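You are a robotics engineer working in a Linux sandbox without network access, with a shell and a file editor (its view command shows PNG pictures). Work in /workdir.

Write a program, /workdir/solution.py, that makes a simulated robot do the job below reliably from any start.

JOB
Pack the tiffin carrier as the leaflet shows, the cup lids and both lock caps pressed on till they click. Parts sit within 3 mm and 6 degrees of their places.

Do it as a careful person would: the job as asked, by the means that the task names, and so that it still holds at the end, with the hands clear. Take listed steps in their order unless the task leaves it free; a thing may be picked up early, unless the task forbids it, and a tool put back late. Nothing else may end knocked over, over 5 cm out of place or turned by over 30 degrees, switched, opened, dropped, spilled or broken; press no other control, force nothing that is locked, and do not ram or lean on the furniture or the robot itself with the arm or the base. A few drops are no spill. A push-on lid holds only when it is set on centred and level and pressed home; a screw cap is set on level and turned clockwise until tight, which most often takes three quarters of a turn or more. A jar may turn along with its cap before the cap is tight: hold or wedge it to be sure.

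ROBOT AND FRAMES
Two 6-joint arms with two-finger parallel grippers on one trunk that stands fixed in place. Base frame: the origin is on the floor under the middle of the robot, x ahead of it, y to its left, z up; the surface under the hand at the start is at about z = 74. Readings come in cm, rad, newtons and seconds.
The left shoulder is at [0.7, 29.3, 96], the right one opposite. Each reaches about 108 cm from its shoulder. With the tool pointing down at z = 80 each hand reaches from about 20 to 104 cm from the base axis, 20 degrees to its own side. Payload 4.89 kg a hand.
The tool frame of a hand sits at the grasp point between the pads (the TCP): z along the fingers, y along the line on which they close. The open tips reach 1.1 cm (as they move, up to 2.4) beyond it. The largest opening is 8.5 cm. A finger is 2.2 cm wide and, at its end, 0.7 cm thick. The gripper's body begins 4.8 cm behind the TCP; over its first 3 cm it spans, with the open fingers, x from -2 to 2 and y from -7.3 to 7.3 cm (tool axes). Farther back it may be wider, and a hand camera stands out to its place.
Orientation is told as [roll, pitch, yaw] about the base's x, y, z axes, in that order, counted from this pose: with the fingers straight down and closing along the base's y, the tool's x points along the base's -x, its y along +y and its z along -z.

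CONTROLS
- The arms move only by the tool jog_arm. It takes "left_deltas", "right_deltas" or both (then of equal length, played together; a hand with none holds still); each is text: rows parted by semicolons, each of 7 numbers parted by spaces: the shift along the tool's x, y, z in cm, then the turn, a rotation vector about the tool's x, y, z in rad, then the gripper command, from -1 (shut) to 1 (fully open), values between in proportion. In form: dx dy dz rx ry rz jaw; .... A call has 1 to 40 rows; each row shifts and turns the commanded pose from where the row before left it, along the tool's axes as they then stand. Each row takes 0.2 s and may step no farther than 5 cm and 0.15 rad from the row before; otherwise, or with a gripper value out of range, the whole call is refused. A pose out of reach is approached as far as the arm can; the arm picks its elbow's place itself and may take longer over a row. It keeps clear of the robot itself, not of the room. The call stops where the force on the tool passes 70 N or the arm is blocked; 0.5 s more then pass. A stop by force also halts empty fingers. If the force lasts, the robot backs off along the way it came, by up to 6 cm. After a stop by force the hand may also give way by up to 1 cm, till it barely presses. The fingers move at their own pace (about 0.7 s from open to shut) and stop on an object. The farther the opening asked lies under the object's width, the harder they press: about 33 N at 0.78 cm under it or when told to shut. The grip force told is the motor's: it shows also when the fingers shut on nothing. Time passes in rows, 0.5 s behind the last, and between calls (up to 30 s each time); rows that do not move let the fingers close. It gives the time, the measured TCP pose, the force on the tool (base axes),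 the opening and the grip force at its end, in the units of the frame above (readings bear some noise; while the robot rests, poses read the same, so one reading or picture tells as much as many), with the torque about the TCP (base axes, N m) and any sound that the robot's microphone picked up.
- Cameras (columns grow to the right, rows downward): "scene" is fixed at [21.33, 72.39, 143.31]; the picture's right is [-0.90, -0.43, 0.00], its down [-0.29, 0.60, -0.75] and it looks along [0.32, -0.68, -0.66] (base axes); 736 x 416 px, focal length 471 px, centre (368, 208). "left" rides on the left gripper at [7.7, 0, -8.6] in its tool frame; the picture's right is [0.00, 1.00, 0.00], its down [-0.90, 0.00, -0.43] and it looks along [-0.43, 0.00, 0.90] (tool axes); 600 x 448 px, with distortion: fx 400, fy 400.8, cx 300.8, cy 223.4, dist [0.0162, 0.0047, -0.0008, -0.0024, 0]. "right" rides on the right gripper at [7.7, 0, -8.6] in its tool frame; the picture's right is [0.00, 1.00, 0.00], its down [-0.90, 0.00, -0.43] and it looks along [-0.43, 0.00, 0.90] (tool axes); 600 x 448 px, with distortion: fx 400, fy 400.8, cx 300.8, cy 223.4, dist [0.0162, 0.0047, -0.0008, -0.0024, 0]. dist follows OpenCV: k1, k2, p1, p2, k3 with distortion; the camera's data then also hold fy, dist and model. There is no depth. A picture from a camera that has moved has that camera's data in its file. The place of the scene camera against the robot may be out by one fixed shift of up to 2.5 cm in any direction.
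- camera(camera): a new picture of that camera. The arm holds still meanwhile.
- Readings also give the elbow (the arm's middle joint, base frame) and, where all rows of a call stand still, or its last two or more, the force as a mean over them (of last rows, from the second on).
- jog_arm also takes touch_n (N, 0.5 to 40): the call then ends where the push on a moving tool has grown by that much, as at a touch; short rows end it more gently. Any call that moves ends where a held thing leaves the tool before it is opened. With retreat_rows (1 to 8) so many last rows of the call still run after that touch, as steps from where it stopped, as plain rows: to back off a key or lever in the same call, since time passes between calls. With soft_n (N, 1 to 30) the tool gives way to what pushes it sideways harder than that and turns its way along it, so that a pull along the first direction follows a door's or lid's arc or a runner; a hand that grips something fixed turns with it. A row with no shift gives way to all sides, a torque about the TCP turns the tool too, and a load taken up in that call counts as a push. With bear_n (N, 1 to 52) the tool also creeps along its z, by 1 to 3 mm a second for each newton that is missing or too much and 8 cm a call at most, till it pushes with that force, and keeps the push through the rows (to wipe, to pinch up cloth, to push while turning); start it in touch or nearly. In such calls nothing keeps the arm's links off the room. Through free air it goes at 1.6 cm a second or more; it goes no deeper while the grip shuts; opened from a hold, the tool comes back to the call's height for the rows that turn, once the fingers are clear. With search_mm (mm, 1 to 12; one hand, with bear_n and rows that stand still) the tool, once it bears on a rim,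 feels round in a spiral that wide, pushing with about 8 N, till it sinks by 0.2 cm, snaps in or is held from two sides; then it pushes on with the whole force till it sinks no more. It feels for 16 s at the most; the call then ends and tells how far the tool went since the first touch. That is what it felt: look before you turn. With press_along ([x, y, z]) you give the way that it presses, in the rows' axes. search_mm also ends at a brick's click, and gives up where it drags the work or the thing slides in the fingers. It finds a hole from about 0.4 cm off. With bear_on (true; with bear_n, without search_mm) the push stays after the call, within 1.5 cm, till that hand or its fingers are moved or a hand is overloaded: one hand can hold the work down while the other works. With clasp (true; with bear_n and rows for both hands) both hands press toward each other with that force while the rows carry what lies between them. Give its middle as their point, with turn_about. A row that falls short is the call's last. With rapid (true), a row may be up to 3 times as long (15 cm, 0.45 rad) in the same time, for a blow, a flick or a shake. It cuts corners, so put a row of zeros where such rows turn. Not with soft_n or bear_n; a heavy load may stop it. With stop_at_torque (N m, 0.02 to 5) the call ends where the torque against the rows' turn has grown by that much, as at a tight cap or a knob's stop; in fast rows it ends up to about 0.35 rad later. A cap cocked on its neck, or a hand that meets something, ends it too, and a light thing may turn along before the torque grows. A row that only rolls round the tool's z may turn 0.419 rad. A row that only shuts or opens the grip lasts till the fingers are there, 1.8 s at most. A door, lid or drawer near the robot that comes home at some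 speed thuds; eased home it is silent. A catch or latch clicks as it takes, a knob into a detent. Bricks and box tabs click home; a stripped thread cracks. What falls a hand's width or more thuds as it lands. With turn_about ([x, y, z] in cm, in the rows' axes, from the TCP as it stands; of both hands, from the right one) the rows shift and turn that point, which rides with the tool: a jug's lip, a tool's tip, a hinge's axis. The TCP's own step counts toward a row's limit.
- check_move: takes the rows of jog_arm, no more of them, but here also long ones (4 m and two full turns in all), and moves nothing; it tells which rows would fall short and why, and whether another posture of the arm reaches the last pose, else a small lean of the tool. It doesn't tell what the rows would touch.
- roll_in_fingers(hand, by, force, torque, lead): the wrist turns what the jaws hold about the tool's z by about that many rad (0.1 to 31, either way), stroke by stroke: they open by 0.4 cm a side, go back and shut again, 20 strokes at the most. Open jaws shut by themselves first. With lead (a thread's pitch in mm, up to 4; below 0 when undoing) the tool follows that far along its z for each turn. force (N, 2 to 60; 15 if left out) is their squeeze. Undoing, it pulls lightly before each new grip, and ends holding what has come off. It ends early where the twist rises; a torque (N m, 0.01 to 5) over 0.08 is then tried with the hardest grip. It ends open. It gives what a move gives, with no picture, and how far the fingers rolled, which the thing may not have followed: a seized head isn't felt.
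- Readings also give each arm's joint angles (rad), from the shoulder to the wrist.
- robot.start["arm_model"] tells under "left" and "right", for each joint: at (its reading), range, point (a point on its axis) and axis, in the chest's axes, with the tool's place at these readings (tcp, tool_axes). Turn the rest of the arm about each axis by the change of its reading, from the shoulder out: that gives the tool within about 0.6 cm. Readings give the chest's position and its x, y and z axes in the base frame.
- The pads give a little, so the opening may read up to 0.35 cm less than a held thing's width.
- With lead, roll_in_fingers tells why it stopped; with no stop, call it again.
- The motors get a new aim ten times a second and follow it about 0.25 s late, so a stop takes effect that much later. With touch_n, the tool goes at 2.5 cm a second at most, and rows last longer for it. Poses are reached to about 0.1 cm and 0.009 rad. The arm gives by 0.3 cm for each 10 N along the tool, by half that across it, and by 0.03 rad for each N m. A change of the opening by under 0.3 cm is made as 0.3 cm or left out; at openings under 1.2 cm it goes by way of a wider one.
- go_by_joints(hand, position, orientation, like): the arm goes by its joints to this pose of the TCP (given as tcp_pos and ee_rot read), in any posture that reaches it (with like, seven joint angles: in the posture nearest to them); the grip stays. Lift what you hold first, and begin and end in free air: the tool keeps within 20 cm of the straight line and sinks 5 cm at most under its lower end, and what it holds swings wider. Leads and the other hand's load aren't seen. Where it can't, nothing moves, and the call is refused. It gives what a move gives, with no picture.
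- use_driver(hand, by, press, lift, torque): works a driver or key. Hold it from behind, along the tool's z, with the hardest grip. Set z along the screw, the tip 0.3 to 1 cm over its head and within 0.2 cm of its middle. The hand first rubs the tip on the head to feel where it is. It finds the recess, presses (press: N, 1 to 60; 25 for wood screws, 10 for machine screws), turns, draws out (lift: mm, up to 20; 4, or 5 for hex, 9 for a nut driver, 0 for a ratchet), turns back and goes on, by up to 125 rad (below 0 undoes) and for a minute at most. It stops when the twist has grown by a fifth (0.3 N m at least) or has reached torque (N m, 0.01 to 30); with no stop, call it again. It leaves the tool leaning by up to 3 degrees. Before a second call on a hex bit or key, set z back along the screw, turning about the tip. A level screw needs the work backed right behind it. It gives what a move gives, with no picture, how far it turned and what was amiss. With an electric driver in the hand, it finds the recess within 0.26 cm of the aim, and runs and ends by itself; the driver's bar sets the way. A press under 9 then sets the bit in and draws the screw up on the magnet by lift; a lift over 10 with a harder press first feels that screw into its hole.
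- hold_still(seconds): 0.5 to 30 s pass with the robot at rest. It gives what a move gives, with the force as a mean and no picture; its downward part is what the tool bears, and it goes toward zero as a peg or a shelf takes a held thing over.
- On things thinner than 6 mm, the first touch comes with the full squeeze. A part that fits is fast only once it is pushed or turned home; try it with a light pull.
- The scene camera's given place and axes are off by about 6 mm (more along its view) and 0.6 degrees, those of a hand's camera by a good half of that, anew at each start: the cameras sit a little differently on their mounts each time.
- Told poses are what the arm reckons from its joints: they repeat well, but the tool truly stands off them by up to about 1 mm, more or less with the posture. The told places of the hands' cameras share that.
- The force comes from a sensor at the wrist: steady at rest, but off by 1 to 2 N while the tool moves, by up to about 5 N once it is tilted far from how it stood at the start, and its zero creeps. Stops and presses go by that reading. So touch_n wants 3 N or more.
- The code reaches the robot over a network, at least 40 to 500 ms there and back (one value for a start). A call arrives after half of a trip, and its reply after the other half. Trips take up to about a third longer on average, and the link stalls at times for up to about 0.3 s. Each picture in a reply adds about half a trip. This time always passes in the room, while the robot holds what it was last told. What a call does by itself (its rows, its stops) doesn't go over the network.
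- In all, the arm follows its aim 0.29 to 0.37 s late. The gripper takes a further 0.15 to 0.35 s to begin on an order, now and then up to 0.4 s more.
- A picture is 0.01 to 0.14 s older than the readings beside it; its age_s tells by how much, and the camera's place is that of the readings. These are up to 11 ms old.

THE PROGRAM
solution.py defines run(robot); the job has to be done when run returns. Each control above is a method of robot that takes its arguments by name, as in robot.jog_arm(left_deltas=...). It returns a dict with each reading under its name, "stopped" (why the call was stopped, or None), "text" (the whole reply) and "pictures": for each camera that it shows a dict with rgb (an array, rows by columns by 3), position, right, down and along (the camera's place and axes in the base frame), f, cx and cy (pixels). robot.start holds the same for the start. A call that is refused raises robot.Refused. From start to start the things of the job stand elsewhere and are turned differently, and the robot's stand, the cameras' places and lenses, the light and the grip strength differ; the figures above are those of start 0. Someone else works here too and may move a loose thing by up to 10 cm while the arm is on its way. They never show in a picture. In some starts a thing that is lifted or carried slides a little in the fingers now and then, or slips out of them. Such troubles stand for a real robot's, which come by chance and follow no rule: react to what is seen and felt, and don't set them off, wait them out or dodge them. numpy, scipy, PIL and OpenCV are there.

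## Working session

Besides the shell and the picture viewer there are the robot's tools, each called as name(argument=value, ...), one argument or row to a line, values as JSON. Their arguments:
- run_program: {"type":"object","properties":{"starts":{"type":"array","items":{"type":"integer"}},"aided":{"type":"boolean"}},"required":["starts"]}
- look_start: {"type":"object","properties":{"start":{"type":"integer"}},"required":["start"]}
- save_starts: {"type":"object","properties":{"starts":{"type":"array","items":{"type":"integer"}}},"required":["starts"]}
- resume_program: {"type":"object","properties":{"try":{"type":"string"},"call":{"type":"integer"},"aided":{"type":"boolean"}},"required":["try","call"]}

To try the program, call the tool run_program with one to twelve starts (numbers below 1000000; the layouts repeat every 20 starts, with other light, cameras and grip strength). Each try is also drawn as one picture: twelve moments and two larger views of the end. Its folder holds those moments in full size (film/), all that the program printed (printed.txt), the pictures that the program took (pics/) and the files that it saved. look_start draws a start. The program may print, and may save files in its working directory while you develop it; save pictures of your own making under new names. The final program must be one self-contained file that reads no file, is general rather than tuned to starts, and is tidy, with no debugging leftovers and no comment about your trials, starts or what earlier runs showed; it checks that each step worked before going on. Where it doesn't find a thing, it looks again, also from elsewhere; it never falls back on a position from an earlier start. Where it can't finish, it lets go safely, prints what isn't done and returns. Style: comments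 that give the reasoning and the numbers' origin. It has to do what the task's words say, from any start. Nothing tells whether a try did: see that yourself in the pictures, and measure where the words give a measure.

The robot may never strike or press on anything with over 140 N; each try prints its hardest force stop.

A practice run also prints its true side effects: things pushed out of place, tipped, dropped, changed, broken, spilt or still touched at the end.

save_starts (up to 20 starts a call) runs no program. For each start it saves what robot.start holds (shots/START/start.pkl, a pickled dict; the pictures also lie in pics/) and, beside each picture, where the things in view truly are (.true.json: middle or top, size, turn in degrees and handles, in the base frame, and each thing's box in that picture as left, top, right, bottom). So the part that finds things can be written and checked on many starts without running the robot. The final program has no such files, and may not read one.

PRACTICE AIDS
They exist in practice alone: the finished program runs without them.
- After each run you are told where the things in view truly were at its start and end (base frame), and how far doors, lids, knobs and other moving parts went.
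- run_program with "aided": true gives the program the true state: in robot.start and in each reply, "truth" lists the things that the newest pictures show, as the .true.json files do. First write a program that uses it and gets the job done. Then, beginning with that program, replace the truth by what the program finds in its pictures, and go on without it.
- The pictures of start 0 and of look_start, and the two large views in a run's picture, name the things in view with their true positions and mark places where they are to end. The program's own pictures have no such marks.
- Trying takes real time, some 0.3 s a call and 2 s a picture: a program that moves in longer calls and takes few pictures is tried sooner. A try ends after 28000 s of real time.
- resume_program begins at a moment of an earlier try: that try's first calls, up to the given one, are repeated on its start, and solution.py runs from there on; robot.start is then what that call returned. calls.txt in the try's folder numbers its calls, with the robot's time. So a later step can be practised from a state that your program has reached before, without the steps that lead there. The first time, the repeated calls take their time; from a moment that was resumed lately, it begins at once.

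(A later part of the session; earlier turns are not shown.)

```bash
cd /workdir && cat src/50_room* src/60_bench*
```

```text
# ---------------------------------------------------------------------------- keeping clear

# The hand behind its fingers, as boxes in the tool frame with 4 mm to spare: linkage, base,
# camera, and the plug box opposite the camera.
HAND_BOXES = np.array([(-2, 2, -7.3, 7.3, -11, -4.8), (-3.9, 3.9, -4.2, 4.2, -18, -7.8),
                       (3.5, 9.6, -1.6, 1.6, -13, -7), (-5.9, -3, -1.8, 1.8, -13, -8.8)]) + (-0.4, 0.4) * 3
LINK_RADIUS = 6.0


class Part:
    def __init__(self, kind, place):
        self.kind, self.pose = kind, place
        self.seat = None  # once it is packed: its pose in the carrier's frame

    @property
    def middle(self):
        return moved(self.pose, self.kind.middle)

    @property
    def shell(self):
        return moved(self.pose, self.kind.shell)


def raised(frame, by):
    return shift(z=by) @ frame


def backed(tool, by):
    """The tool drawn back as nearly straight up as keeps its fingers on both sides of a part.

    Fingers that lean by over 40 degrees may reach in under something, so they also draw back along themselves.
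    """
    closing, fingers = tool[:3, 1], tool[:3, 2]
    return shift(*(by * unit((0, 0, 1) - closing * closing[2] - fingers * (fingers[2] > -0.77)))) @ tool


class Room:
    """What one arm has to keep clear of, at one opening and with or without a load."""

    def __init__(self, side, board, things, opening, load=None, hold=None):
        self.side, self.to_board = side, inverse(board.pose)
        self.points = np.vstack([thing.shell for thing in (board, *things)])
        self.tall = self.points[self.points[:, 2] > BOARD + 7]
        self.boxes = np.vstack([finger_boxes(opening), HAND_BOXES])
        corners = np.vstack([box_corners(box) for box in self.boxes])
        self.corners = np.vstack([corners, corners * (1, -1, 1)])
        self.hold = hold if load else None
        if load is not None:
            self.load_box = np.c_[load.kind.shell.min(0), load.kind.shell.max(0)]
            self.load_box[2, 0] = 0
            self.corners = np.vstack([self.corners, moved(hold, load.kind.body[::3])])

    def gap(self, tool, links):
        """The least distance from hand, load, wrist and forearm to anything; below 0 they overlap."""
        corners = moved(tool, self.corners)
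        over_board = (abs(moved(self.to_board, corners)[:, :2]) < np.divide(Board.size, 2)).all(1)
        gaps = [3.0, (corners[:, 2] - np.where(over_board, BOARD, TABLE)).min(), links[:, 2].min() - LINK_RADIUS - BOARD]
        near = self.points[((self.points > corners.min(0) - 3) & (self.points < corners.max(0) + 3)).all(1)]
        if len(near):
            local = moved(inverse(tool), near).T
            local[1] = abs(local[1])  # the hand is the same on both sides
            gaps.append(np.maximum(self.boxes.T[0::2, :, None] - local[:, None],
                                   local[:, None] - self.boxes.T[1::2, :, None]).max(0).min())
            if self.hold is not None:
                local = moved(inverse(tool @ self.hold), near)
                gaps.append(np.maximum(self.load_box[:, 0] - local, local - self.load_box[:, 1]).max(1).min())
        tall = self.tall[self.tall[:, 2] > links[:, 2].min() - LINK_RADIUS - 3]
        if len(tall):
            gaps.append(length(tall[:, None] - links, axis=2).min() - LINK_RADIUS)
        return min(gaps)

    def gaps(self, tools):
        return np.array([self.gap(tool, links) for tool, links in zip(tools, posture(self.side, tools)[3])])

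    def strain(self, tool, rise, way=raised):
        """The cost of coming down to a pose from `rise` above it; infinite where that can't be."""
        if tool[2, 2] > -0.35:
            return math.inf
        column = np.array([way(tool, by) for by in np.linspace(0, rise, 1 + math.ceil(rise / 2))])
        if not reachable(self.side, column).all():
            return math.inf
        span, roll, _, links = posture(self.side, column)
        gap = math.inf
        for step, step_links in zip(column, links):
            gap = min(gap, self.gap(step, step_links))
            if gap < 0.03:
                return math.inf
        return 6 * max(0, 0.5 - gap) + max(0, span.max() - 77) / 2 + abs(roll[0]) / 4

    def lifted(self, tool, height, longest=80.6):
        """The pose at no less than this height, drawn in toward the shoulder till the arm's span is short enough."""
        tool = raised(tool, max(0, height - tool[2, 3]))
        for _ in range(30):
            span, _, bearing, _ = posture(self.side, tool[None])
            if span[0] < longest:
                break
            tool = shift(-math.cos(bearing[0]), -math.sin(bearing[0])) @ tool
        return tool

    def route(self, start, goal, ceiling):
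        """Waypoints up, over and down: the best trade between a short way and a wide berth, or None."""
        ends = np.array([start, goal])
        end_gaps, longest = self.gaps(ends) - 0.15, max(80.7, posture(self.side, ends)[0][0] + 0.1)
        lowest = max(start[2, 3], goal[2, 3])
        if gap_between(start, goal) > 6:
            lowest = max(lowest, *(ceiling + tool[2, 3] - moved(tool, self.corners)[:, 2].min() for tool in ends))
        routes = [[goal]] if min(start[2, 3], goal[2, 3]) >= lowest - 3 or gap_between(start, goal) <= 6 else []
        for height in np.arange(lowest, max(lowest + 8, 114), 3.5):
            up, down = self.lifted(start, height), self.lifted(goal, height)
            routes.append([up, down, goal])
            # A leaning tool stretches the arm as it spins, so it may have to do that nearer to the shoulder.
            routes += [[up, self.lifted(up, 0, span), self.lifted(down, 0, span), down, goal] for span in (76, 70, 62)]
        best, best_cost = None, math.inf
        for waypoints in routes:
            tools = np.vstack([glide(self.side, a, b, 1.5) for a, b in zip([start] + waypoints, waypoints)])
            if len(tools) >= best_cost or not reachable(self.side, tools[len(tools) > 3 and 3:], longest).all():
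                continue
            # It keeps 1 cm off everything, except where it leaves or nears an end with less room.
            gaps, gain = self.gaps(tools), 0.08 * np.arange(len(tools))
            needed = np.minimum(1.0, np.minimum(end_gaps[0] + gain, end_gaps[1] + gain[::-1]))
            cost = len(tools) + 10 * (np.maximum(0, 2 - gaps) ** 2).sum()
            if (gaps > needed).all() and cost < best_cost:
                best, best_cost = waypoints, cost
        return best

# ---------------------------------------------------------------------------- knowing where things are

class Carrier(Kind):
    """The frame with all that is packed so far, as one model made of what shows on top."""

    name, distance = "carrier", 29
    least_shown = 0.12  # a load hides most of it

    def __init__(self, packed):
        top = [part for part in packed if part.kind.threaded or part.kind is FRAME][-1]
        self.height = 2 * moved(top.seat, top.kind.middle)[2]
        self.whole, self.pieces = [top], np.zeros((0, 7))
        lids = [part for part in packed if part.kind in (COVER, HANDLE)]
        if lids or top is not packed[-1]:  # the tier's floor, or its rim too, is covered
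            tier = [part for part in packed if part.kind in TIERS][-1]
            self.whole = lids
            # In the shadow of a held tier the navy rim stands out only by its colour.
            rim = edge(Tier.rim[:, :3], WARM)
            if top.kind not in (HANDLE, CAP):  # the handle's sleeves hide the eyes
                self.pieces = self.seated(tier, Tier.eyes if lids else np.vstack([rim, Tier.eyes]))

    @staticmethod
    def seated(part, edges):
        return np.c_[moved(part.seat, edges[:, :3]), edges[:, 3:6] @ part.seat[:3, :3].T, edges[:, 6]]

    def edges(self, eye):
        return np.vstack([self.pieces] + [self.seated(part, part.kind.edges(moved(inverse(part.seat), eye)))
                                          for part in self.whole])


class Bench:
    """The two arms and the map of the work place, and all the ways of looking that keep it true."""

    def __init__(self, robot):
        self.arms = [Arm(robot, side) for side in ("left", "right")]
        self.board = Part(Board(), upright((70, 0, TABLE)))  # a stand-in until the first survey
        self.leaflet, self.pins = [], []
        self.parts, self.packed = [], []
        self.carrier_seen_by = None
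        self.strays = {}  # the kinds of which one went astray, each with a height at which it may lie

    @property
    def frame(self):
        return self.packed[0]

    def loose(self, kind):
        return [part for part in self.parts if part.kind is kind and part.seat is None]

    def in_carrier(self, kind, place):
        middle = moved(place, kind.middle)
        return (length(middle[:2] - self.frame.pose[:2, 3]) < ROD_X + 1
                and middle[2] > self.frame.pose[2, 3] + 0.7 + kind.middle[2])

    def room(self, arm, opening=None, without=None):
        """What the arm meets as it is, or, with an opening, what the bare hand would meet."""
        things = [part for part in self.parts + self.leaflet + self.pins if part not in (without, arm.load)]
        if opening is None:
            return Room(arm.side, self.board, things, arm.opening, arm.load, arm.hold)
        return Room(arm.side, self.board, things, opening)

    # ---- moving about

    def route(self, arm, goal):
        # Any loose thing may have been moved unseen, so the way leads over the tallest of them:
        # the bare frame, and later the handle.
        tallest = ROD_TOP if len(self.packed) < 2 else HANDLE.height
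        return self.room(arm).route(arm.aim, goal, BOARD + tallest + 1.5)

    def park(self, arm):
        """Out of the other arm's way, high up in front of the arm's own shoulder."""
        spot = shift(40, 52 if arm.side == "left" else -52, 110) @ DOWN
        if length(arm.aim[:3, 3] - spot[:3, 3]) > 1:
            self.travel(arm, spot, alone=False)

    def travel(self, arm, goal, alone=True):
        for other in self.arms:
            if alone and other is not arm:
                self.park(other)
        route = self.route(arm, goal)
        if route is None:
            raise Setback(f"the {arm.side} hand finds no free way")
        arm.move(*route, step=3.0 if arm.load else 4.5)

    def view(self, arm, target, distance, dislike, without=None):
        """Takes a picture from the free viewpoint that is least disliked.

        dislike(direction, tool) is a cost in degrees; the direction points from the target to the eye.
        """
        arm.opening = FULL_OPENING  # the fingers leave the picture's middle on the way
        room = self.room(arm)
        screens = np.vstack([part.shell for part in self.parts if part is not without]) - target
        screens = screens[(screens[:, 2] > 1) & (length(screens, axis=1) < distance)]
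        options = []
        for yaw, pitch, extra in itertools.product(range(-180, 180, 20), (-36, -24, -12, 0, 11, 21), (0, 4, 9)):
            tool = arm.viewpoint(target, distance + extra, yaw, pitch)
            direction = unit(moved(tool, arm.mount[:3, 3]) - target)
            in_the_way = (length(np.cross(screens, direction), axis=1) < 2.5).sum() if without else 0
            swing = math.degrees(length(untwist(inverse(arm.aim) @ tool)[3:]))
            options.append((dislike(direction, tool) + 2 * extra + swing / 12 + min(in_the_way, 40), tool))
        options.sort(key=lambda option: option[0])
        tools = np.array([tool for _, tool in options])
        for tool in tools[reachable(arm.side, tools)]:
            if room.gaps(tool[None])[0] > 1.5 and self.route(arm, tool):
                self.travel(arm, tool)
                return arm.shoot()
        raise Setback(f"the {arm.side} hand finds no place to look from")

    def view_twice(self, arm, target, distance, without=None, apart=40):
        """One picture from above and one from aside, which together give height and tilt."""
        first = self.view(arm, target, distance, lambda way, _: angle_between(way, (0, 0, 1)), without)
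        second = self.view(arm, target, distance, lambda way, _: (
            abs(angle_between(way, first.eye - target) - apart) + angle_between(way, (0, 0, 1)) / 4), without)
        return [first, second]

    # ---- the whole table

    def sweep(self, yaw=0):
        """Overlapping pictures from 46 cm, by each arm of its half of the table."""
        shots = []
        for arm, sign in zip(self.arms, (1, -1)):
            arm.opening = FULL_OPENING
            for x, y, pitch in ((60, 2, 12), (60, 26, 12), (60, 50, 12), (82, 50, 0), (82, 26, 0), (82, 2, 0)):
                tool = arm.viewpoint((x, sign * y, BOARD), 46, sign * yaw, pitch)
                self.travel(arm, self.room(arm).lifted(tool, 0))
                shots.append(arm.shoot())
        return shots

    def is_taken(self, kind, place):
        """True on the leaflet, whose drawings mimic the parts, and where a known part stands."""
        for leaflet in self.leaflet:
            behind, aside, _ = moved(inverse(leaflet.pose), place[:3, 3])
            if behind > -2.5 and abs(aside) < 22 + behind:
                return True
        if kind in self.strays:  # it may have fallen into or onto another part
            return any(length(part.middle - moved(place, kind.middle)) < 1.3 for part in self.parts)
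        return any(length(part.shell[:, :2] - place[:2, 3], axis=1).min() < 1.0
                   or gap_between(part.pose, place) < min(part.kind.radius, part.kind.distance / 5)
                   for part in self.parts if part.shell[:, 2].max() > place[2, 3] + 0.3)

    def missing(self, kind):
        return kind.count - sum(part.kind is kind for part in self.parts)

    def add_missing(self, kind, shots):
        if not self.missing(kind):
            return
        lies = [(BOARD, 0)]
        if kind in self.strays:
            lies = itertools.product({BOARD, self.strays[kind]}, range(len(kind.rests)))
        found = [result for floor, way in lies for result in detect(kind, shots, self.is_taken, floor, way)]
        for _, place in sorted(found, key=lambda result: -result[0]):
            if self.missing(kind) and not (kind in self.strays and self.is_taken(kind, place)):
                self.parts.append(Part(kind, place))

    def map_out(self, shots, kinds):
        contrast, place = find_rectangle(self.board.kind, shots, BOARD, lambda points: np.ones(len(points)))
        if contrast < 0.3:
            raise Setback("the work board was not found")
        self.board.pose = fit(self.board.kind, place, shots, spread(2, 2, 0, 0, 0, 3))[0]

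        def just_behind_board(points):
            behind, aside, _ = moved(inverse(self.board.pose), points).T
            return (behind > 16) & (behind < 38) & (abs(aside) < 40)

        contrast, place = find_rectangle(Leaflet(), shots, TABLE, just_behind_board)
        self.leaflet = [Part(Leaflet(), place)] if contrast > 0.25 else []
        self.parts = []
        for kind in kinds:
            self.add_missing(kind, shots)

    def calibrate(self, arm):
        """Finds how the camera truly sits on the hand, which is some millimetres off what is told.

        A tier is seen from all sides; only the true mount lets one pose of it fit every picture.
        """
        home = np.array([70, 15 if arm.side == "left" else -15, BOARD])
        tiers = sorted((part for part in self.parts if part.kind in TIERS), key=lambda part: length(part.middle - home))
        for tier in tiers * 2:
            shots, felt = [], []
            for yaw, pitch in ((0, 21), (0, -24), (-80, 0), (-140, 11), (80, 0), (140, 11)):
                wish = arm.viewpoint(tier.middle, 27, yaw, pitch)
                shots.append(self.view(arm, tier.middle, 27, lambda _, tool: 3 * math.degrees(
                    length(untwist(inverse(wish) @ tool)[3:]))))
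                felt.append(np.array(arm.reading("tcp_pos")))
            # The told camera and the told TCP differ by the told mount and by one fixed shift.
            turned = np.vstack([np.c_[shot.tool[:3, :3], np.eye(3)] for shot in shots])
            apart = np.concatenate([shot.told[:3, 3] - tcp for shot, tcp in zip(shots, felt)])
            arm.mount[:3, 3] = np.linalg.lstsq(turned, apart, rcond=None)[0][:3]
            start = fit_any_yaw(tier.kind, fit(tier.kind, tier.pose, shots[:1], LEVEL, (30, 15, 8))[0], shots[0], LEVEL)[0]
            place, change = start, np.r_[np.zeros(6), untwist(arm.correction)]
            for reach in (24, 16, 12, 8, 5, 3, 2, 2):
                matches = [Match(shot, tier.kind, place, reach) for shot in shots]
                levers = np.vstack([np.c_[m.levers(start), -m.levers(m.shot.camera)] for m in matches])
                change += robust_step(matches, levers, reach, np.r_[FREE, spread(0.5, 0.5, 0.5, 0.5, 0.5, 0.5)], change)
                place, arm.correction = start @ twist(change[:6]), twist(change[6:])
            if min(agreement([Match(shot, tier.kind, place, 3)]) for shot in shots) > 0.5:
                return
            arm.correction = np.eye(4)
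        raise Setback(f"the {arm.side} camera could not be calibrated")

    def survey(self):
        shots = self.sweep()
        self.map_out(shots, (*TIERS, FRAME, COVER))
        for arm in self.arms[::-1]:
            self.calibrate(arm)
        self.map_out(shots, (*TIERS, FRAME, COVER, LID, CUP, ROTI, VADAI, HANDLE, CAP))
        for kind in KINDS:
            self.search(kind)
        self.packed = self.loose(FRAME)
        self.frame.seat = np.eye(4)
        self.set_carrier(FRAME.levelled(self.frame.pose))

    def search(self, kind, arm=None, near=None):
        """Looks for the parts of a kind that are not on the map: near a point, then all over from three sides."""
        if near is not None:
            self.add_missing(kind, self.view_twice(arm, near, kind.distance + 16, apart=25))
        for yaw in (-50, 50, 0):
            if self.missing(kind):
                shots = self.sweep(yaw)
                for other in KINDS:
                    self.add_missing(other, shots)
        if self.missing(kind):
            raise Setback(f"a {kind.name} is nowhere to be seen")

    # ---- single parts

    def measure(self, part, shots):
        """The pose of a part from close pictures, or None where it isn't there."""
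        kind, reaches = part.kind, (24, 14, 8, 5, 3, 2)
        place, score = fit(kind, part.pose, shots, FREE, reaches)
        if score < 0.85:  # a part that is tipped or turned can mislead a fit that starts from the old pose
            guesses = [place, *tipped(kind, kind.levelled(place))] + [
                fit_any_yaw(kind, kind.centred(way, moved(place, kind.middle), kind.rest_of(place)[1]), shots[0], LEVEL)[0]
                for way in range(len(kind.rests))]
            place, score = best_fit(kind, guesses, shots, FREE, len(guesses), reaches[1:])
        flat, flat_score = fit(kind, kind.levelled(place), shots, spread(1, 1, 1, 0, 0, 10), (5, 3, 2))
        if flat_score > score - 0.07:
            place, score = flat, flat_score
        return place if score > 0.58 else None

    def find(self, arm, part):
        """Brings a loose part's pose up to date and gives the pictures. If it is gone, it is searched for."""
        kind = part.kind
        for farther in (0, 4):
            shots = self.view_twice(arm, part.middle, kind.distance + farther, part)
            place = self.measure(part, shots)
            if place is not None:
                break
        else:
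            self.parts.remove(part)
            self.strays[kind] = part.middle[2] - kind.middle[2] if self.in_carrier(kind, part.pose) else BOARD
            self.search(kind, arm, part.middle)
            raise Setback(f"the {kind.name} was not where it was expected")
        part.pose = place
        if kind is LID and abs(place[2, 2]) > 0.7 and shows_hollow(place, shots[0]) != (place[2, 2] < 0):
            part.pose = fit(LID, place @ LID.resting(2), shots, FREE)[0]
        if kind is CAP and place[2, 0] < 0.7:
            self.face_cap(arm, part, shots)
        return shots

    def face_cap(self, arm, cap, shots):
        """Tells a lying cap's ends apart by the dark bore, as its outline hardly does."""
        axis = cap.pose[:3, 0]
        shot = self.view(arm, cap.middle, 14, lambda way, _: 2 * min(
            angle_between(way, (0, 0, 0.9) + sign * axis) for sign in (-1, 1)), cap)
        toward = cap.pose @ turn("z", 180 if np.dot(shot.eye - cap.middle, axis) > 0 else 0)
        end = fit(CAP, toward, [shot], spread(0.3, 0.3, 0.1, 0, 0, 3), (14, 8, 5, 3))[0] @ CAP.lying
        bore, face = (sample(shot.colours, shot.project(moved(end, lathe(rings, count=12))))[:, 2]
                      for rings in ([(0.08, 0), (0.16, 0), (0.24, 0)], [(0.62, 0)]))
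        # The bore has a fifth of the brass's brightness at most, the closed end about as much.
        cap.pose = toward if np.percentile(bore, 25) < 0.45 * np.median(face) else toward @ turn("z", 180)
        place = self.measure(cap, shots)
        if place is None or place[:3, 0] @ cap.pose[:3, 0] < 0.9:
            raise Setback("the lock cap's ends could not be told apart")
        cap.pose = place

    # ---- the carrier

    def set_carrier(self, place):
        for part in self.packed:
            part.pose = place @ part.seat

    def fit_carrier(self, shots, doubt, reaches=(12, 8, 5, 3, 2)):
        """Updates the carrier's pose where the pictures bear it out. Gives their agreement."""
        place, score = fit(Carrier(self.packed), self.frame.pose, shots, doubt, reaches)
        if score > 0.58:
            self.set_carrier(place)
        return score

    def find_carrier(self, arm):
        """Measures the carrier with the arm that will load it, as the two arms differ by up to 2 mm."""
        carrier = Carrier(self.packed)
        for distance in (carrier.distance, carrier.distance + 12, carrier.distance):
            shots = self.view_twice(arm, moved(self.frame.pose, carrier.middle), distance)
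            if self.fit_carrier(shots, spread(3, 3, 0.5, 0, 0, 20), (24, 14, 8, 5, 3, 2)) > 0.58:
                self.carrier_seen_by = arm
                return
            # It may have been moved by up to 10 cm.
            guesses = [shift(x, y) @ self.frame.pose for x, y in itertools.product(range(-12, 13, 2), repeat=2)]
            place = best_fit(carrier, guesses, shots[:1], LEVEL, 12, (16, 12, 8, 5))[0]
            place, score = fit_any_yaw(carrier, place, shots[0], LEVEL)
            if score > 0.58:  # of the two ways round, take the one that keeps the filled seats filled
                self.set_carrier(place @ turn("z", 0 if place[:3, 0] @ self.frame.pose[:3, 0] > 0 else 180))
        raise Setback("the carrier was not found")
```

```bash
cd /workdir && cat src/70_job*
```

```text
# ---------------------------------------------------------------------------- the job

# The leaflet's steps after the frame, in its order, with each part's place in the frame's axes.
# The frame's plate is 1.3 high, each tier adds 4.7 and has a floor of 0.5.
STEPS = (
    (GREEN_TIER, [shift(z=1.3)]),
    (CUP, [shift(x, y, 1.8) for x, y in CUP_SEATS]),
    (LID, [shift(x, y, 3.8) for x, y in CUP_SEATS]),
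    (CREAM_TIER, [shift(z=6.0)]),
    (ROTI, [shift(0, y, 6.5) for y in (-2.5, 2.5)]),
    (PINK_TIER, [shift(z=10.7)]),
    (VADAI, [shift(x, y, 11.2) for x, y in VADAI_SEATS]),
    (COVER, [shift(z=15.3)]),
    (HANDLE, [shift(z=15.3)]),
    (CAP, [shift(x, 0, 17.6) @ inverse(CAP.lying) for x in (-ROD_X, ROD_X)]),
)

Stance = collections.namedtuple("Stance", "cost tool opening")
Plan = collections.namedtuple("Plan", "cost arm part grasp pick put key")
NO_STANCE = Stance(math.inf, None, None)


class Packer(Bench):

    def __init__(self, robot):
        super().__init__(robot)
        self.failures = collections.Counter()  # by a plan's key, so that a new try goes about it differently

    # ---- planning

    def rise(self, kind, place):
        """How far a part has to go straight up from a place before it is free to travel."""
        if not self.in_carrier(kind, place):
            return 5.0
        return max(5.0, self.frame.pose[2, 3] + ROD_TOP + 0.7 - moved(place, kind.shell)[:, 2].min())

    def stances(self, arm, part, place):
        """For each of the kind's grasps, the best way to hold the part at a place."""
        kind, rise = part.kind, self.rise(part.kind, place)
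        room = functools.lru_cache(None)(lambda opening: self.room(arm, opening, part))
        stances = []
        for grasp in kind.grasps():
            best = NO_STANCE
            for tool in (place @ spin @ grasp.tool for spin in kind.spins()):
                # Shut, the hand goes straight up or down; level pads bear the weight best.
                shut = room(grasp.width).strain(tool, rise) / 2 + 5 * abs(tool[2, 1])
                for play in (kind.play, 0.45, 0.25):
                    cost, opening = shut + 6 * max(0, 0.6 - play), grasp.width + 2 * play
                    if cost < best.cost:
                        cost += room(opening).strain(tool, rise, backed)
                    if cost < best.cost:
                        best = Stance(cost, tool, opening)
            stances.append(best)
        return stances

    def combine(self, arm, part, picks, puts):
        return min((Plan(grasp.cost + pick.cost + put.cost + 1.5 * self.failures[arm, part, number],
                         arm, part, grasp, pick, put, (arm, part, number))
                    for number, (grasp, pick, put) in enumerate(zip(part.kind.grasps(), picks, puts))),
                   key=lambda plan: plan.cost)

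    def plan(self, arms, parts, goal):
        """The cheapest way for one of the arms to carry one of the parts straight to the goal."""
        plans = []
        for arm in arms:
            puts = self.stances(arm, parts[0], raised(goal, parts[0].kind.drop))
            plans += [self.combine(arm, part, self.stances(arm, part, part.pose), puts) for part in parts]
        return min(plans, key=lambda plan: plan.cost + (plan.arm is not self.carrier_seen_by))

    def free_places(self, part, way):
        """Places on the board with room for the part, lying in this way, and the fingers; those both arms reach first."""
        kind = part.kind
        half = np.divide(Board.size, 2) - kind.radius - 0.5
        spots = moved(self.board.pose, [(x, y, 1.0) for x in np.arange(-half[0], half[0], 3)
                                        for y in np.arange(-half[1], half[1], 3)])
        others = np.vstack([other.shell for other in self.parts + self.pins if other is not part])[:, :2]
        for spot in sorted(spots, key=lambda spot: length(spot[:2] - (55, 0))):
            for yaw in range(0, 360 if way % 2 or kind is CAP else kind.spin, 45):
                place = kind.resting(way, spot, yaw)
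                if length(others[:, None] - moved(place, kind.shell[::3])[:, :2], axis=2).min() > 2.5:
                    yield place

    def plan_relay(self, part, goal):
        """A carry to a free place on the board, from where the part can go to the goal or be righted further."""
        kind, best, best_cost = part.kind, None, math.inf
        now = kind.rest_of(part.pose)[0]
        picks = [self.stances(arm, part, part.pose) for arm in self.arms]
        puts = [self.stances(arm, part, raised(goal, kind.drop)) for arm in self.arms]
        for way in sorted({max(now - 1, 0), now}):
            for place in itertools.islice(self.free_places(part, way), 32):
                there = [self.stances(arm, part, place) for arm in self.arms]
                onward = puts if way == 0 else [self.stances(arm, part, kind.resting(
                    way - 1, (*place[:2, 3], BOARD), kind.rest_of(place)[1])) for arm in self.arms]
                first, second = (min(map(self.combine, self.arms, [part] * 2, *ends), key=lambda plan: plan.cost)
                                 for ends in ((picks, there), (there, onward)))
                cost = first.cost - first.grasp.cost + second.cost - second.grasp.cost
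                if cost < best_cost:
                    best, best_cost = first, cost
                if best_cost < 8:
                    break
            if best:
                return best
        raise Setback(f"no hand can bring the {kind.name} to its place")

    # ---- picking and placing

    def pick(self, plan):
        arm, part, kind = plan.arm, plan.part, plan.part.kind
        hold, rise = inverse(plan.grasp.tool), self.rise(kind, part.pose)
        arm.grip(plan.pick.opening)
        self.travel(arm, backed(plan.pick.tool, rise))
        if rise > 5:
            arm.move(backed(plan.pick.tool, 5), step=2.0)
        # A last look: from here the hand only goes straight down, so little of the arm's error is left.
        place, score = fit(kind, plan.pick.tool @ hold, [arm.shoot()], spread(0.3, 0.3, 0, 0, 0, 2))
        if score < 0.55:
            raise Setback(f"the {kind.name} is no longer under the hand")
        part.pose, tool = place, place @ plan.grasp.tool
        arm.move(backed(tool, 4.5), step=1.0)
        try:
            if arm.feel_to(tool) > 0.3:
                raise Setback(f"the fingers met something on their way to the {kind.name}")
            if not arm.close_on(kind, plan.grasp.width):
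                raise Setback(f"the fingers did not get hold of the {kind.name}")
        except Setback:
            self.let_go(arm, plan.pick.opening, rise)
            raise
        arm.load, arm.hold = part, hold
        if kind is HANDLE and not self.pins:
            self.pins = [Part(Pins(), place)]
        arm.move(raised(tool, rise), step=1.0)

    def let_go(self, arm, opening, rise):
        if arm.load:
            arm.load.pose, arm.load = arm.aim @ arm.hold, None
        arm.grip(opening)
        arm.follow(arm.path_to(backed(arm.aim, 3), 0.6))
        arm.move(backed(arm.aim, rise - 3), step=2.0)

    def check_hold(self, arm):
        """Sees how the part sits in the fingers, where it may have slid. Gives the picture."""
        shot, kind = arm.shoot(), arm.load.kind
        pads = upright(moved(shot.tool, (0, moved(arm.hold, kind.middle)[1], tip_reach(arm.width) - 0.8)),
                       yaw_of(shot.tool @ turn("z", 90)) - 90)

        def slid(slack):
            guesses = [raised(pads @ turn("y", swing) @ inverse(pads) @ shot.tool @ arm.hold, -down)
                       for down in (0, 0.5, 1.0) for swing in {-slack[4], 0, slack[4]}]
            return best_fit(kind, guesses, [shot], spread(*slack), 3, (24, 14, 8, 5, 3, 2), pads)

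        # One picture tells a tilt only to some degrees, and a like part behind can mimic one,
        # so a tilt has to fit well and clearly better than none.
        place, score = slid(np.multiply(kind.slack, (1, 1, 1, 0, 0, 1)))
        tilted, tilted_score = slid(kind.slack)
        if tilted_score > max(score + 0.1, 0.7):
            place, score = tilted, tilted_score
        if score < 0.35:
            if arm.holds(kind):
                raise Setback(f"the {kind.name} is not seen in the fingers")
            raise Slipped(f"the {kind.name} is not in the fingers")
        arm.hold = inverse(shot.tool) @ place
        shot.hide(moved(place, kind.body))
        return shot

    def hover(self, arm, seat, rise):
        """Holds the load straight over a seat in the carrier, by what the pictures there show of both."""
        for _ in range(3):
            tool = raised(self.frame.pose @ seat @ inverse(arm.hold), rise)
            self.travel(arm, tool) if gap_between(tool, arm.aim) > 3 else arm.move(tool, step=1.5)
            shot = self.check_hold(arm)
            # A carrier that is elsewhere gives under 0.4. The cover may hide it altogether, and
            # then its place as measured before the pick has to do.
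            if (self.fit_carrier([shot], spread(0.15, 0.15, 0, 0, 0, 0.7)) < 0.42
                    and Match(shot, Carrier(self.packed), self.frame.pose, 3).enough_shown):
                raise Setback("the carrier is not seen under the hand")
            off = untwist(inverse(arm.aim) @ raised(self.frame.pose @ seat @ inverse(arm.hold), rise))
            if length(off[:3]) < 0.4 and length(off[3:]) < 0.06:
                return

    def put_in(self, plan):
        arm, kind = plan.arm, plan.part.kind
        seat = inverse(self.frame.pose) @ plan.put.tool @ inverse(plan.grasp.tool)
        high = self.rise(kind, self.frame.pose @ seat)
        low = high if kind.threaded else min(high, 5.5)
        if low < high:
            self.hover(arm, seat, high)
        # A cup has only 1.1 mm of play in its ring; where it meets the ring, it is tried all round.
        for nudge in [(0, 0, 0)] * 2 + list(circle(0.3 if kind.threaded else 0.15, count=6)[[0, 3, 1, 4, 2, 5]]):
            self.hover(arm, seat, low)
            tool = shift(*nudge) @ self.frame.pose @ seat @ inverse(arm.hold)
            arm.move(raised(tool, low - 0.1), step=1.0)
            if self.lower(arm, tool, seat):
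                self.let_go(arm, plan.put.opening, high)
                return
            arm.move(raised(tool, low), step=0.7)
        raise Setback(f"the {kind.name} does not go into its place")

    @staticmethod
    def lower(arm, tool, seat):
        """Takes the load down to its seat. False where something stops it on the way."""
        kind = arm.load.kind
        deeper = 0.0 if kind.drop else 0.3  # what is set down by touch is aimed a little into its seat
        if kind.eye is None:
            # A ring stops a cup 7 mm too high, a rim a lid 10 mm. An unpressed lid rests up to 5 mm high.
            return arm.feel_to(raised(tool, -deeper)) < (0.38 if kind.drop else deeper + 0.56)
        # Slowly over the rods' pointed tips. Once 3 mm of them are in, a firmer push lets them guide it.
        return (arm.feel_to(raised(tool, ROD_TOP - 0.9 - moved(seat, kind.eye)[2])) < 0.6
                and arm.feel_to(raised(tool, -deeper), 6.0) < deeper + 0.75)

    def put_down(self, arm, place, opening):
        """Sets the load down by touch at a pose of it on the board, or where it was taken."""
        rise = self.rise(arm.load.kind, place)
        self.travel(arm, raised(place @ inverse(arm.hold), rise))
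        try:
            self.check_hold(arm)
        except Slipped:
            raise
        except Setback:
            pass  # set down by touch, it comes to no harm wherever it is in the fingers
        tool = place @ inverse(arm.hold)
        arm.move(raised(tool, rise - 0.1), step=1.0)
        arm.feel_to(raised(tool, -0.15 if arm.load.kind.soft else -0.3))
        self.let_go(arm, opening, rise)

    def unload(self, arm, opening):
        """Frees the hand: back where the load was taken, else at a free place, else straight down."""
        room = self.room(arm, opening, arm.load)
        places = self.free_places(arm.load, arm.load.kind.rest_of(arm.load.pose)[0])
        elsewhere = (place for place in itertools.islice(places, 60) if room.strain(place @ inverse(arm.hold), 5) < 5)
        for place in itertools.chain([arm.load.pose], itertools.islice(elsewhere, 3)):
            try:
                return self.put_down(arm, place, opening)
            except Slipped:
                raise
            except Setback:
                if not arm.load:
                    raise
        height = moved(arm.aim @ arm.hold, arm.load.kind.body)[:, 2].min() - TABLE
        arm.feel_to(raised(arm.aim, -height))
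        self.let_go(arm, opening, max(5, height))

    def carry(self, plan):
        arm, part = plan.arm, plan.part
        goal = plan.put.tool @ inverse(plan.grasp.tool)
        try:
            try:
                self.pick(plan)
                if self.in_carrier(part.kind, goal):
                    self.put_in(plan)
                else:
                    self.put_down(arm, goal, plan.put.opening)
            except Setback as trouble:
                if not isinstance(trouble, Slipped):
                    self.failures[plan.key] += 1
                    if arm.load:
                        self.unload(arm, plan.pick.opening)
                raise
        except Slipped:
            place = part.kind.levelled(arm.aim @ arm.hold)
            floor = goal[2, 3] - part.kind.drop if self.in_carrier(part.kind, place) else BOARD
            self.let_go(arm, plan.grasp.width + 0.5, max(5, BOARD + ROD_TOP + 3 - arm.aim[2, 3]))
            part.pose = raised(place, floor - place[2, 3])
            self.find(arm, part)  # before anything else, or a hand might run into it
            raise

    # ---- checking and pressing

    def goal(self, kind, seat):
        """Where a part belongs. A lid belongs on its cup as that really stands."""
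        goal = self.frame.pose @ seat
        if kind is LID:
            cup = min((part for part in self.packed if part.kind is CUP), key=lambda cup: gap_between(cup.pose, goal))
            goal[:2, 3] = cup.pose[:2, 3]
        return goal

    def sits(self, part, seat):
        """Whether a part, as last measured, is at its place: within 3 mm and 6 degrees, less a margin."""
        kind, goal = part.kind, self.goal(part.kind, seat)
        off = part.middle - moved(goal, kind.middle)
        swing = min(math.degrees(length(untwist(inverse(goal @ spin) @ part.pose)[3:])) for spin in kind.spins())
        if kind.spin < 180:
            axis = 0 if kind is CAP else 2
            swing = angle_between(part.pose[:3, axis], goal[:3, axis])
        # The rods themselves hold what is threaded on them, and the frame may have given a little.
        return length(off[:2]) < (0.5 if kind.threaded else 0.28) and abs(off[2]) < 0.4 and swing < 5

    def check(self, arm, part, seat):
        shots = self.find(arm, part)
        if not self.in_carrier(part.kind, part.pose):
            return False
        if not part.kind.threaded:
            self.fit_carrier(shots, spread(0.3, 0.3, 0.3, 0, 0, 2))
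        return self.sits(part, seat)

    def press_stance(self, arm, part, top, opening, rise):
        room, best = self.room(arm, opening, part), NO_STANCE
        for yaw, lean in itertools.product(range(0, 360, 15), range(-24, 25, 6)):
            tool = shift(*top) @ turn("z", yaw) @ edge_pinch((0, 0, 0), opening, lean)
            cost = abs(lean) / 4 + 3 * (lean != 0)  # flat fingertips keep it level
            if cost < best.cost:
                cost += room.strain(tool, rise)
            if cost < best.cost:
                best = Stance(cost, tool, opening)
        return best

    def press(self, arm, part):
        """Presses a lid or a cap with the fingertips, harder and harder, till it clicks."""
        if part.kind is LID:
            top, opening, rise, push = part.middle + (0, 0, 0.8), 2.0, self.rise(LID, part.pose), np.array([0, 0, -1.0])
        else:  # the rods stand outside the frame's foot, so the push aims inward or it would tip the frame
            top, opening, rise = part.middle + (0, 0, 1.05), 0.0, 2.0
            push = unit((0, 0, -1) + 0.15 * unit((self.frame.pose[:3, 3] - top) * (1, 1, 0)))
        stances = {other: self.press_stance(other, part, top, opening, rise) for other in self.arms}
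        arm = min(stances, key=lambda other: stances[other].cost + 2 * (other is not arm) + self.failures[other, part])
        self.failures[arm, part] += 1
        tool = stances[arm].tool
        if tool is None:
            raise Setback(f"no hand can press on the {part.kind.name}")
        arm.grip(opening)
        self.travel(arm, raised(tool, rise))
        arm.move(raised(tool, 1.2), step=1.5)
        arm.clicked = False
        if 0 < arm.feel_to(raised(tool, -0.6)) < 1.1:
            # Under a fingertip's edge a cap cocks on its rod. Rocked by 2.5 mm, it passes through level.
            touch, sideways = arm.aim, tool[:3, 0] * (1, 1, 0) * 0.25 * (abs(tool[2, 0]) > 0.05)
            rocking = [shift(*sideways * math.sin(angle)) @ touch for angle in np.linspace(0, 2 * math.pi, 17)]
            for force, rows in itertools.product((14, 24, 34, 43, 52), ([touch] * 6, rocking)):
                if not arm.clicked and (rows is not rocking or sideways.any()):
                    arm.follow(rows, bear_n=force, press_along=list(push @ tool[:3, :3]))
        arm.move(raised(tool, 3.5), step=0.7)  # the arm has given by up to 2.5 cm
        arm.shoot()
        arm.move(raised(tool, rise), step=2.0)
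        if not arm.clicked:
            raise Setback(f"the {part.kind.name} did not click")

    # ---- the steps

    def attempt(self, kind, seat):
        """One try at filling a seat. False where it only brought the part within reach."""
        self.search(kind)
        # A part that lies amiss in the carrier is in the way of any other.
        parts = [part for part in self.loose(kind) if self.in_carrier(kind, part.pose)] or self.loose(kind)
        cost, arm, part, *_ = self.plan(self.arms, parts, self.goal(kind, seat))
        if cost > TOO_HARD:  # perhaps only by the rough pose, so the nearer arm takes a close look
            arm = self.arms[int(part.pose[1, 3] < 0)]
        elif self.carrier_seen_by is not arm:
            self.find_carrier(arm)
        if not self.check(arm, part, seat):
            goal = self.goal(kind, seat)
            plan = self.plan([arm], [part], goal)
            if plan.cost > TOO_HARD or self.carrier_seen_by is not arm:
                if self.plan(self.arms, [part], goal).cost > TOO_HARD:
                    self.carry(self.plan_relay(part, goal))
                return False
            self.carry(plan)
            if not self.check(arm, part, seat):
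                raise Setback(f"the {kind.name} does not sit right")
        if kind in (LID, CAP):
            self.press(arm, part)
        part.seat = seat if kind.threaded else inverse(self.frame.pose) @ part.pose
        self.packed.append(part)
        if kind.threaded and kind is not CAP:
            self.set_carrier(shift(*(part.pose[:2, 3] - self.frame.pose[:2, 3])) @ self.frame.pose)
        return True

    def fill(self, kind, seat):
        for _ in range(10):
            try:
                if self.attempt(kind, seat):
                    return
            except Setback as trouble:
                print(f"Trying again: {trouble}.")
                self.carrier_seen_by = None
        raise Setback(f"the {kind.name} could not be packed")

    def stand_clear(self):
        for arm in self.arms:
            try:
                self.park(arm)
            except Setback as trouble:
                print(f"Not parked: {trouble}.")


def run(robot):
    packer = Packer(robot)
    to_do = [(kind, seat) for kind, seats in STEPS for seat in seats]
    try:
        packer.survey()
        while to_do:
            packer.fill(*to_do[0])
            to_do.pop(0)
        print("The tiffin carrier is packed.")
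    except Setback as trouble:
        print(f"Giving up: {trouble}. Not packed: {', '.join(kind.name for kind, _ in to_do)}.")
    packer.stand_clear()
```

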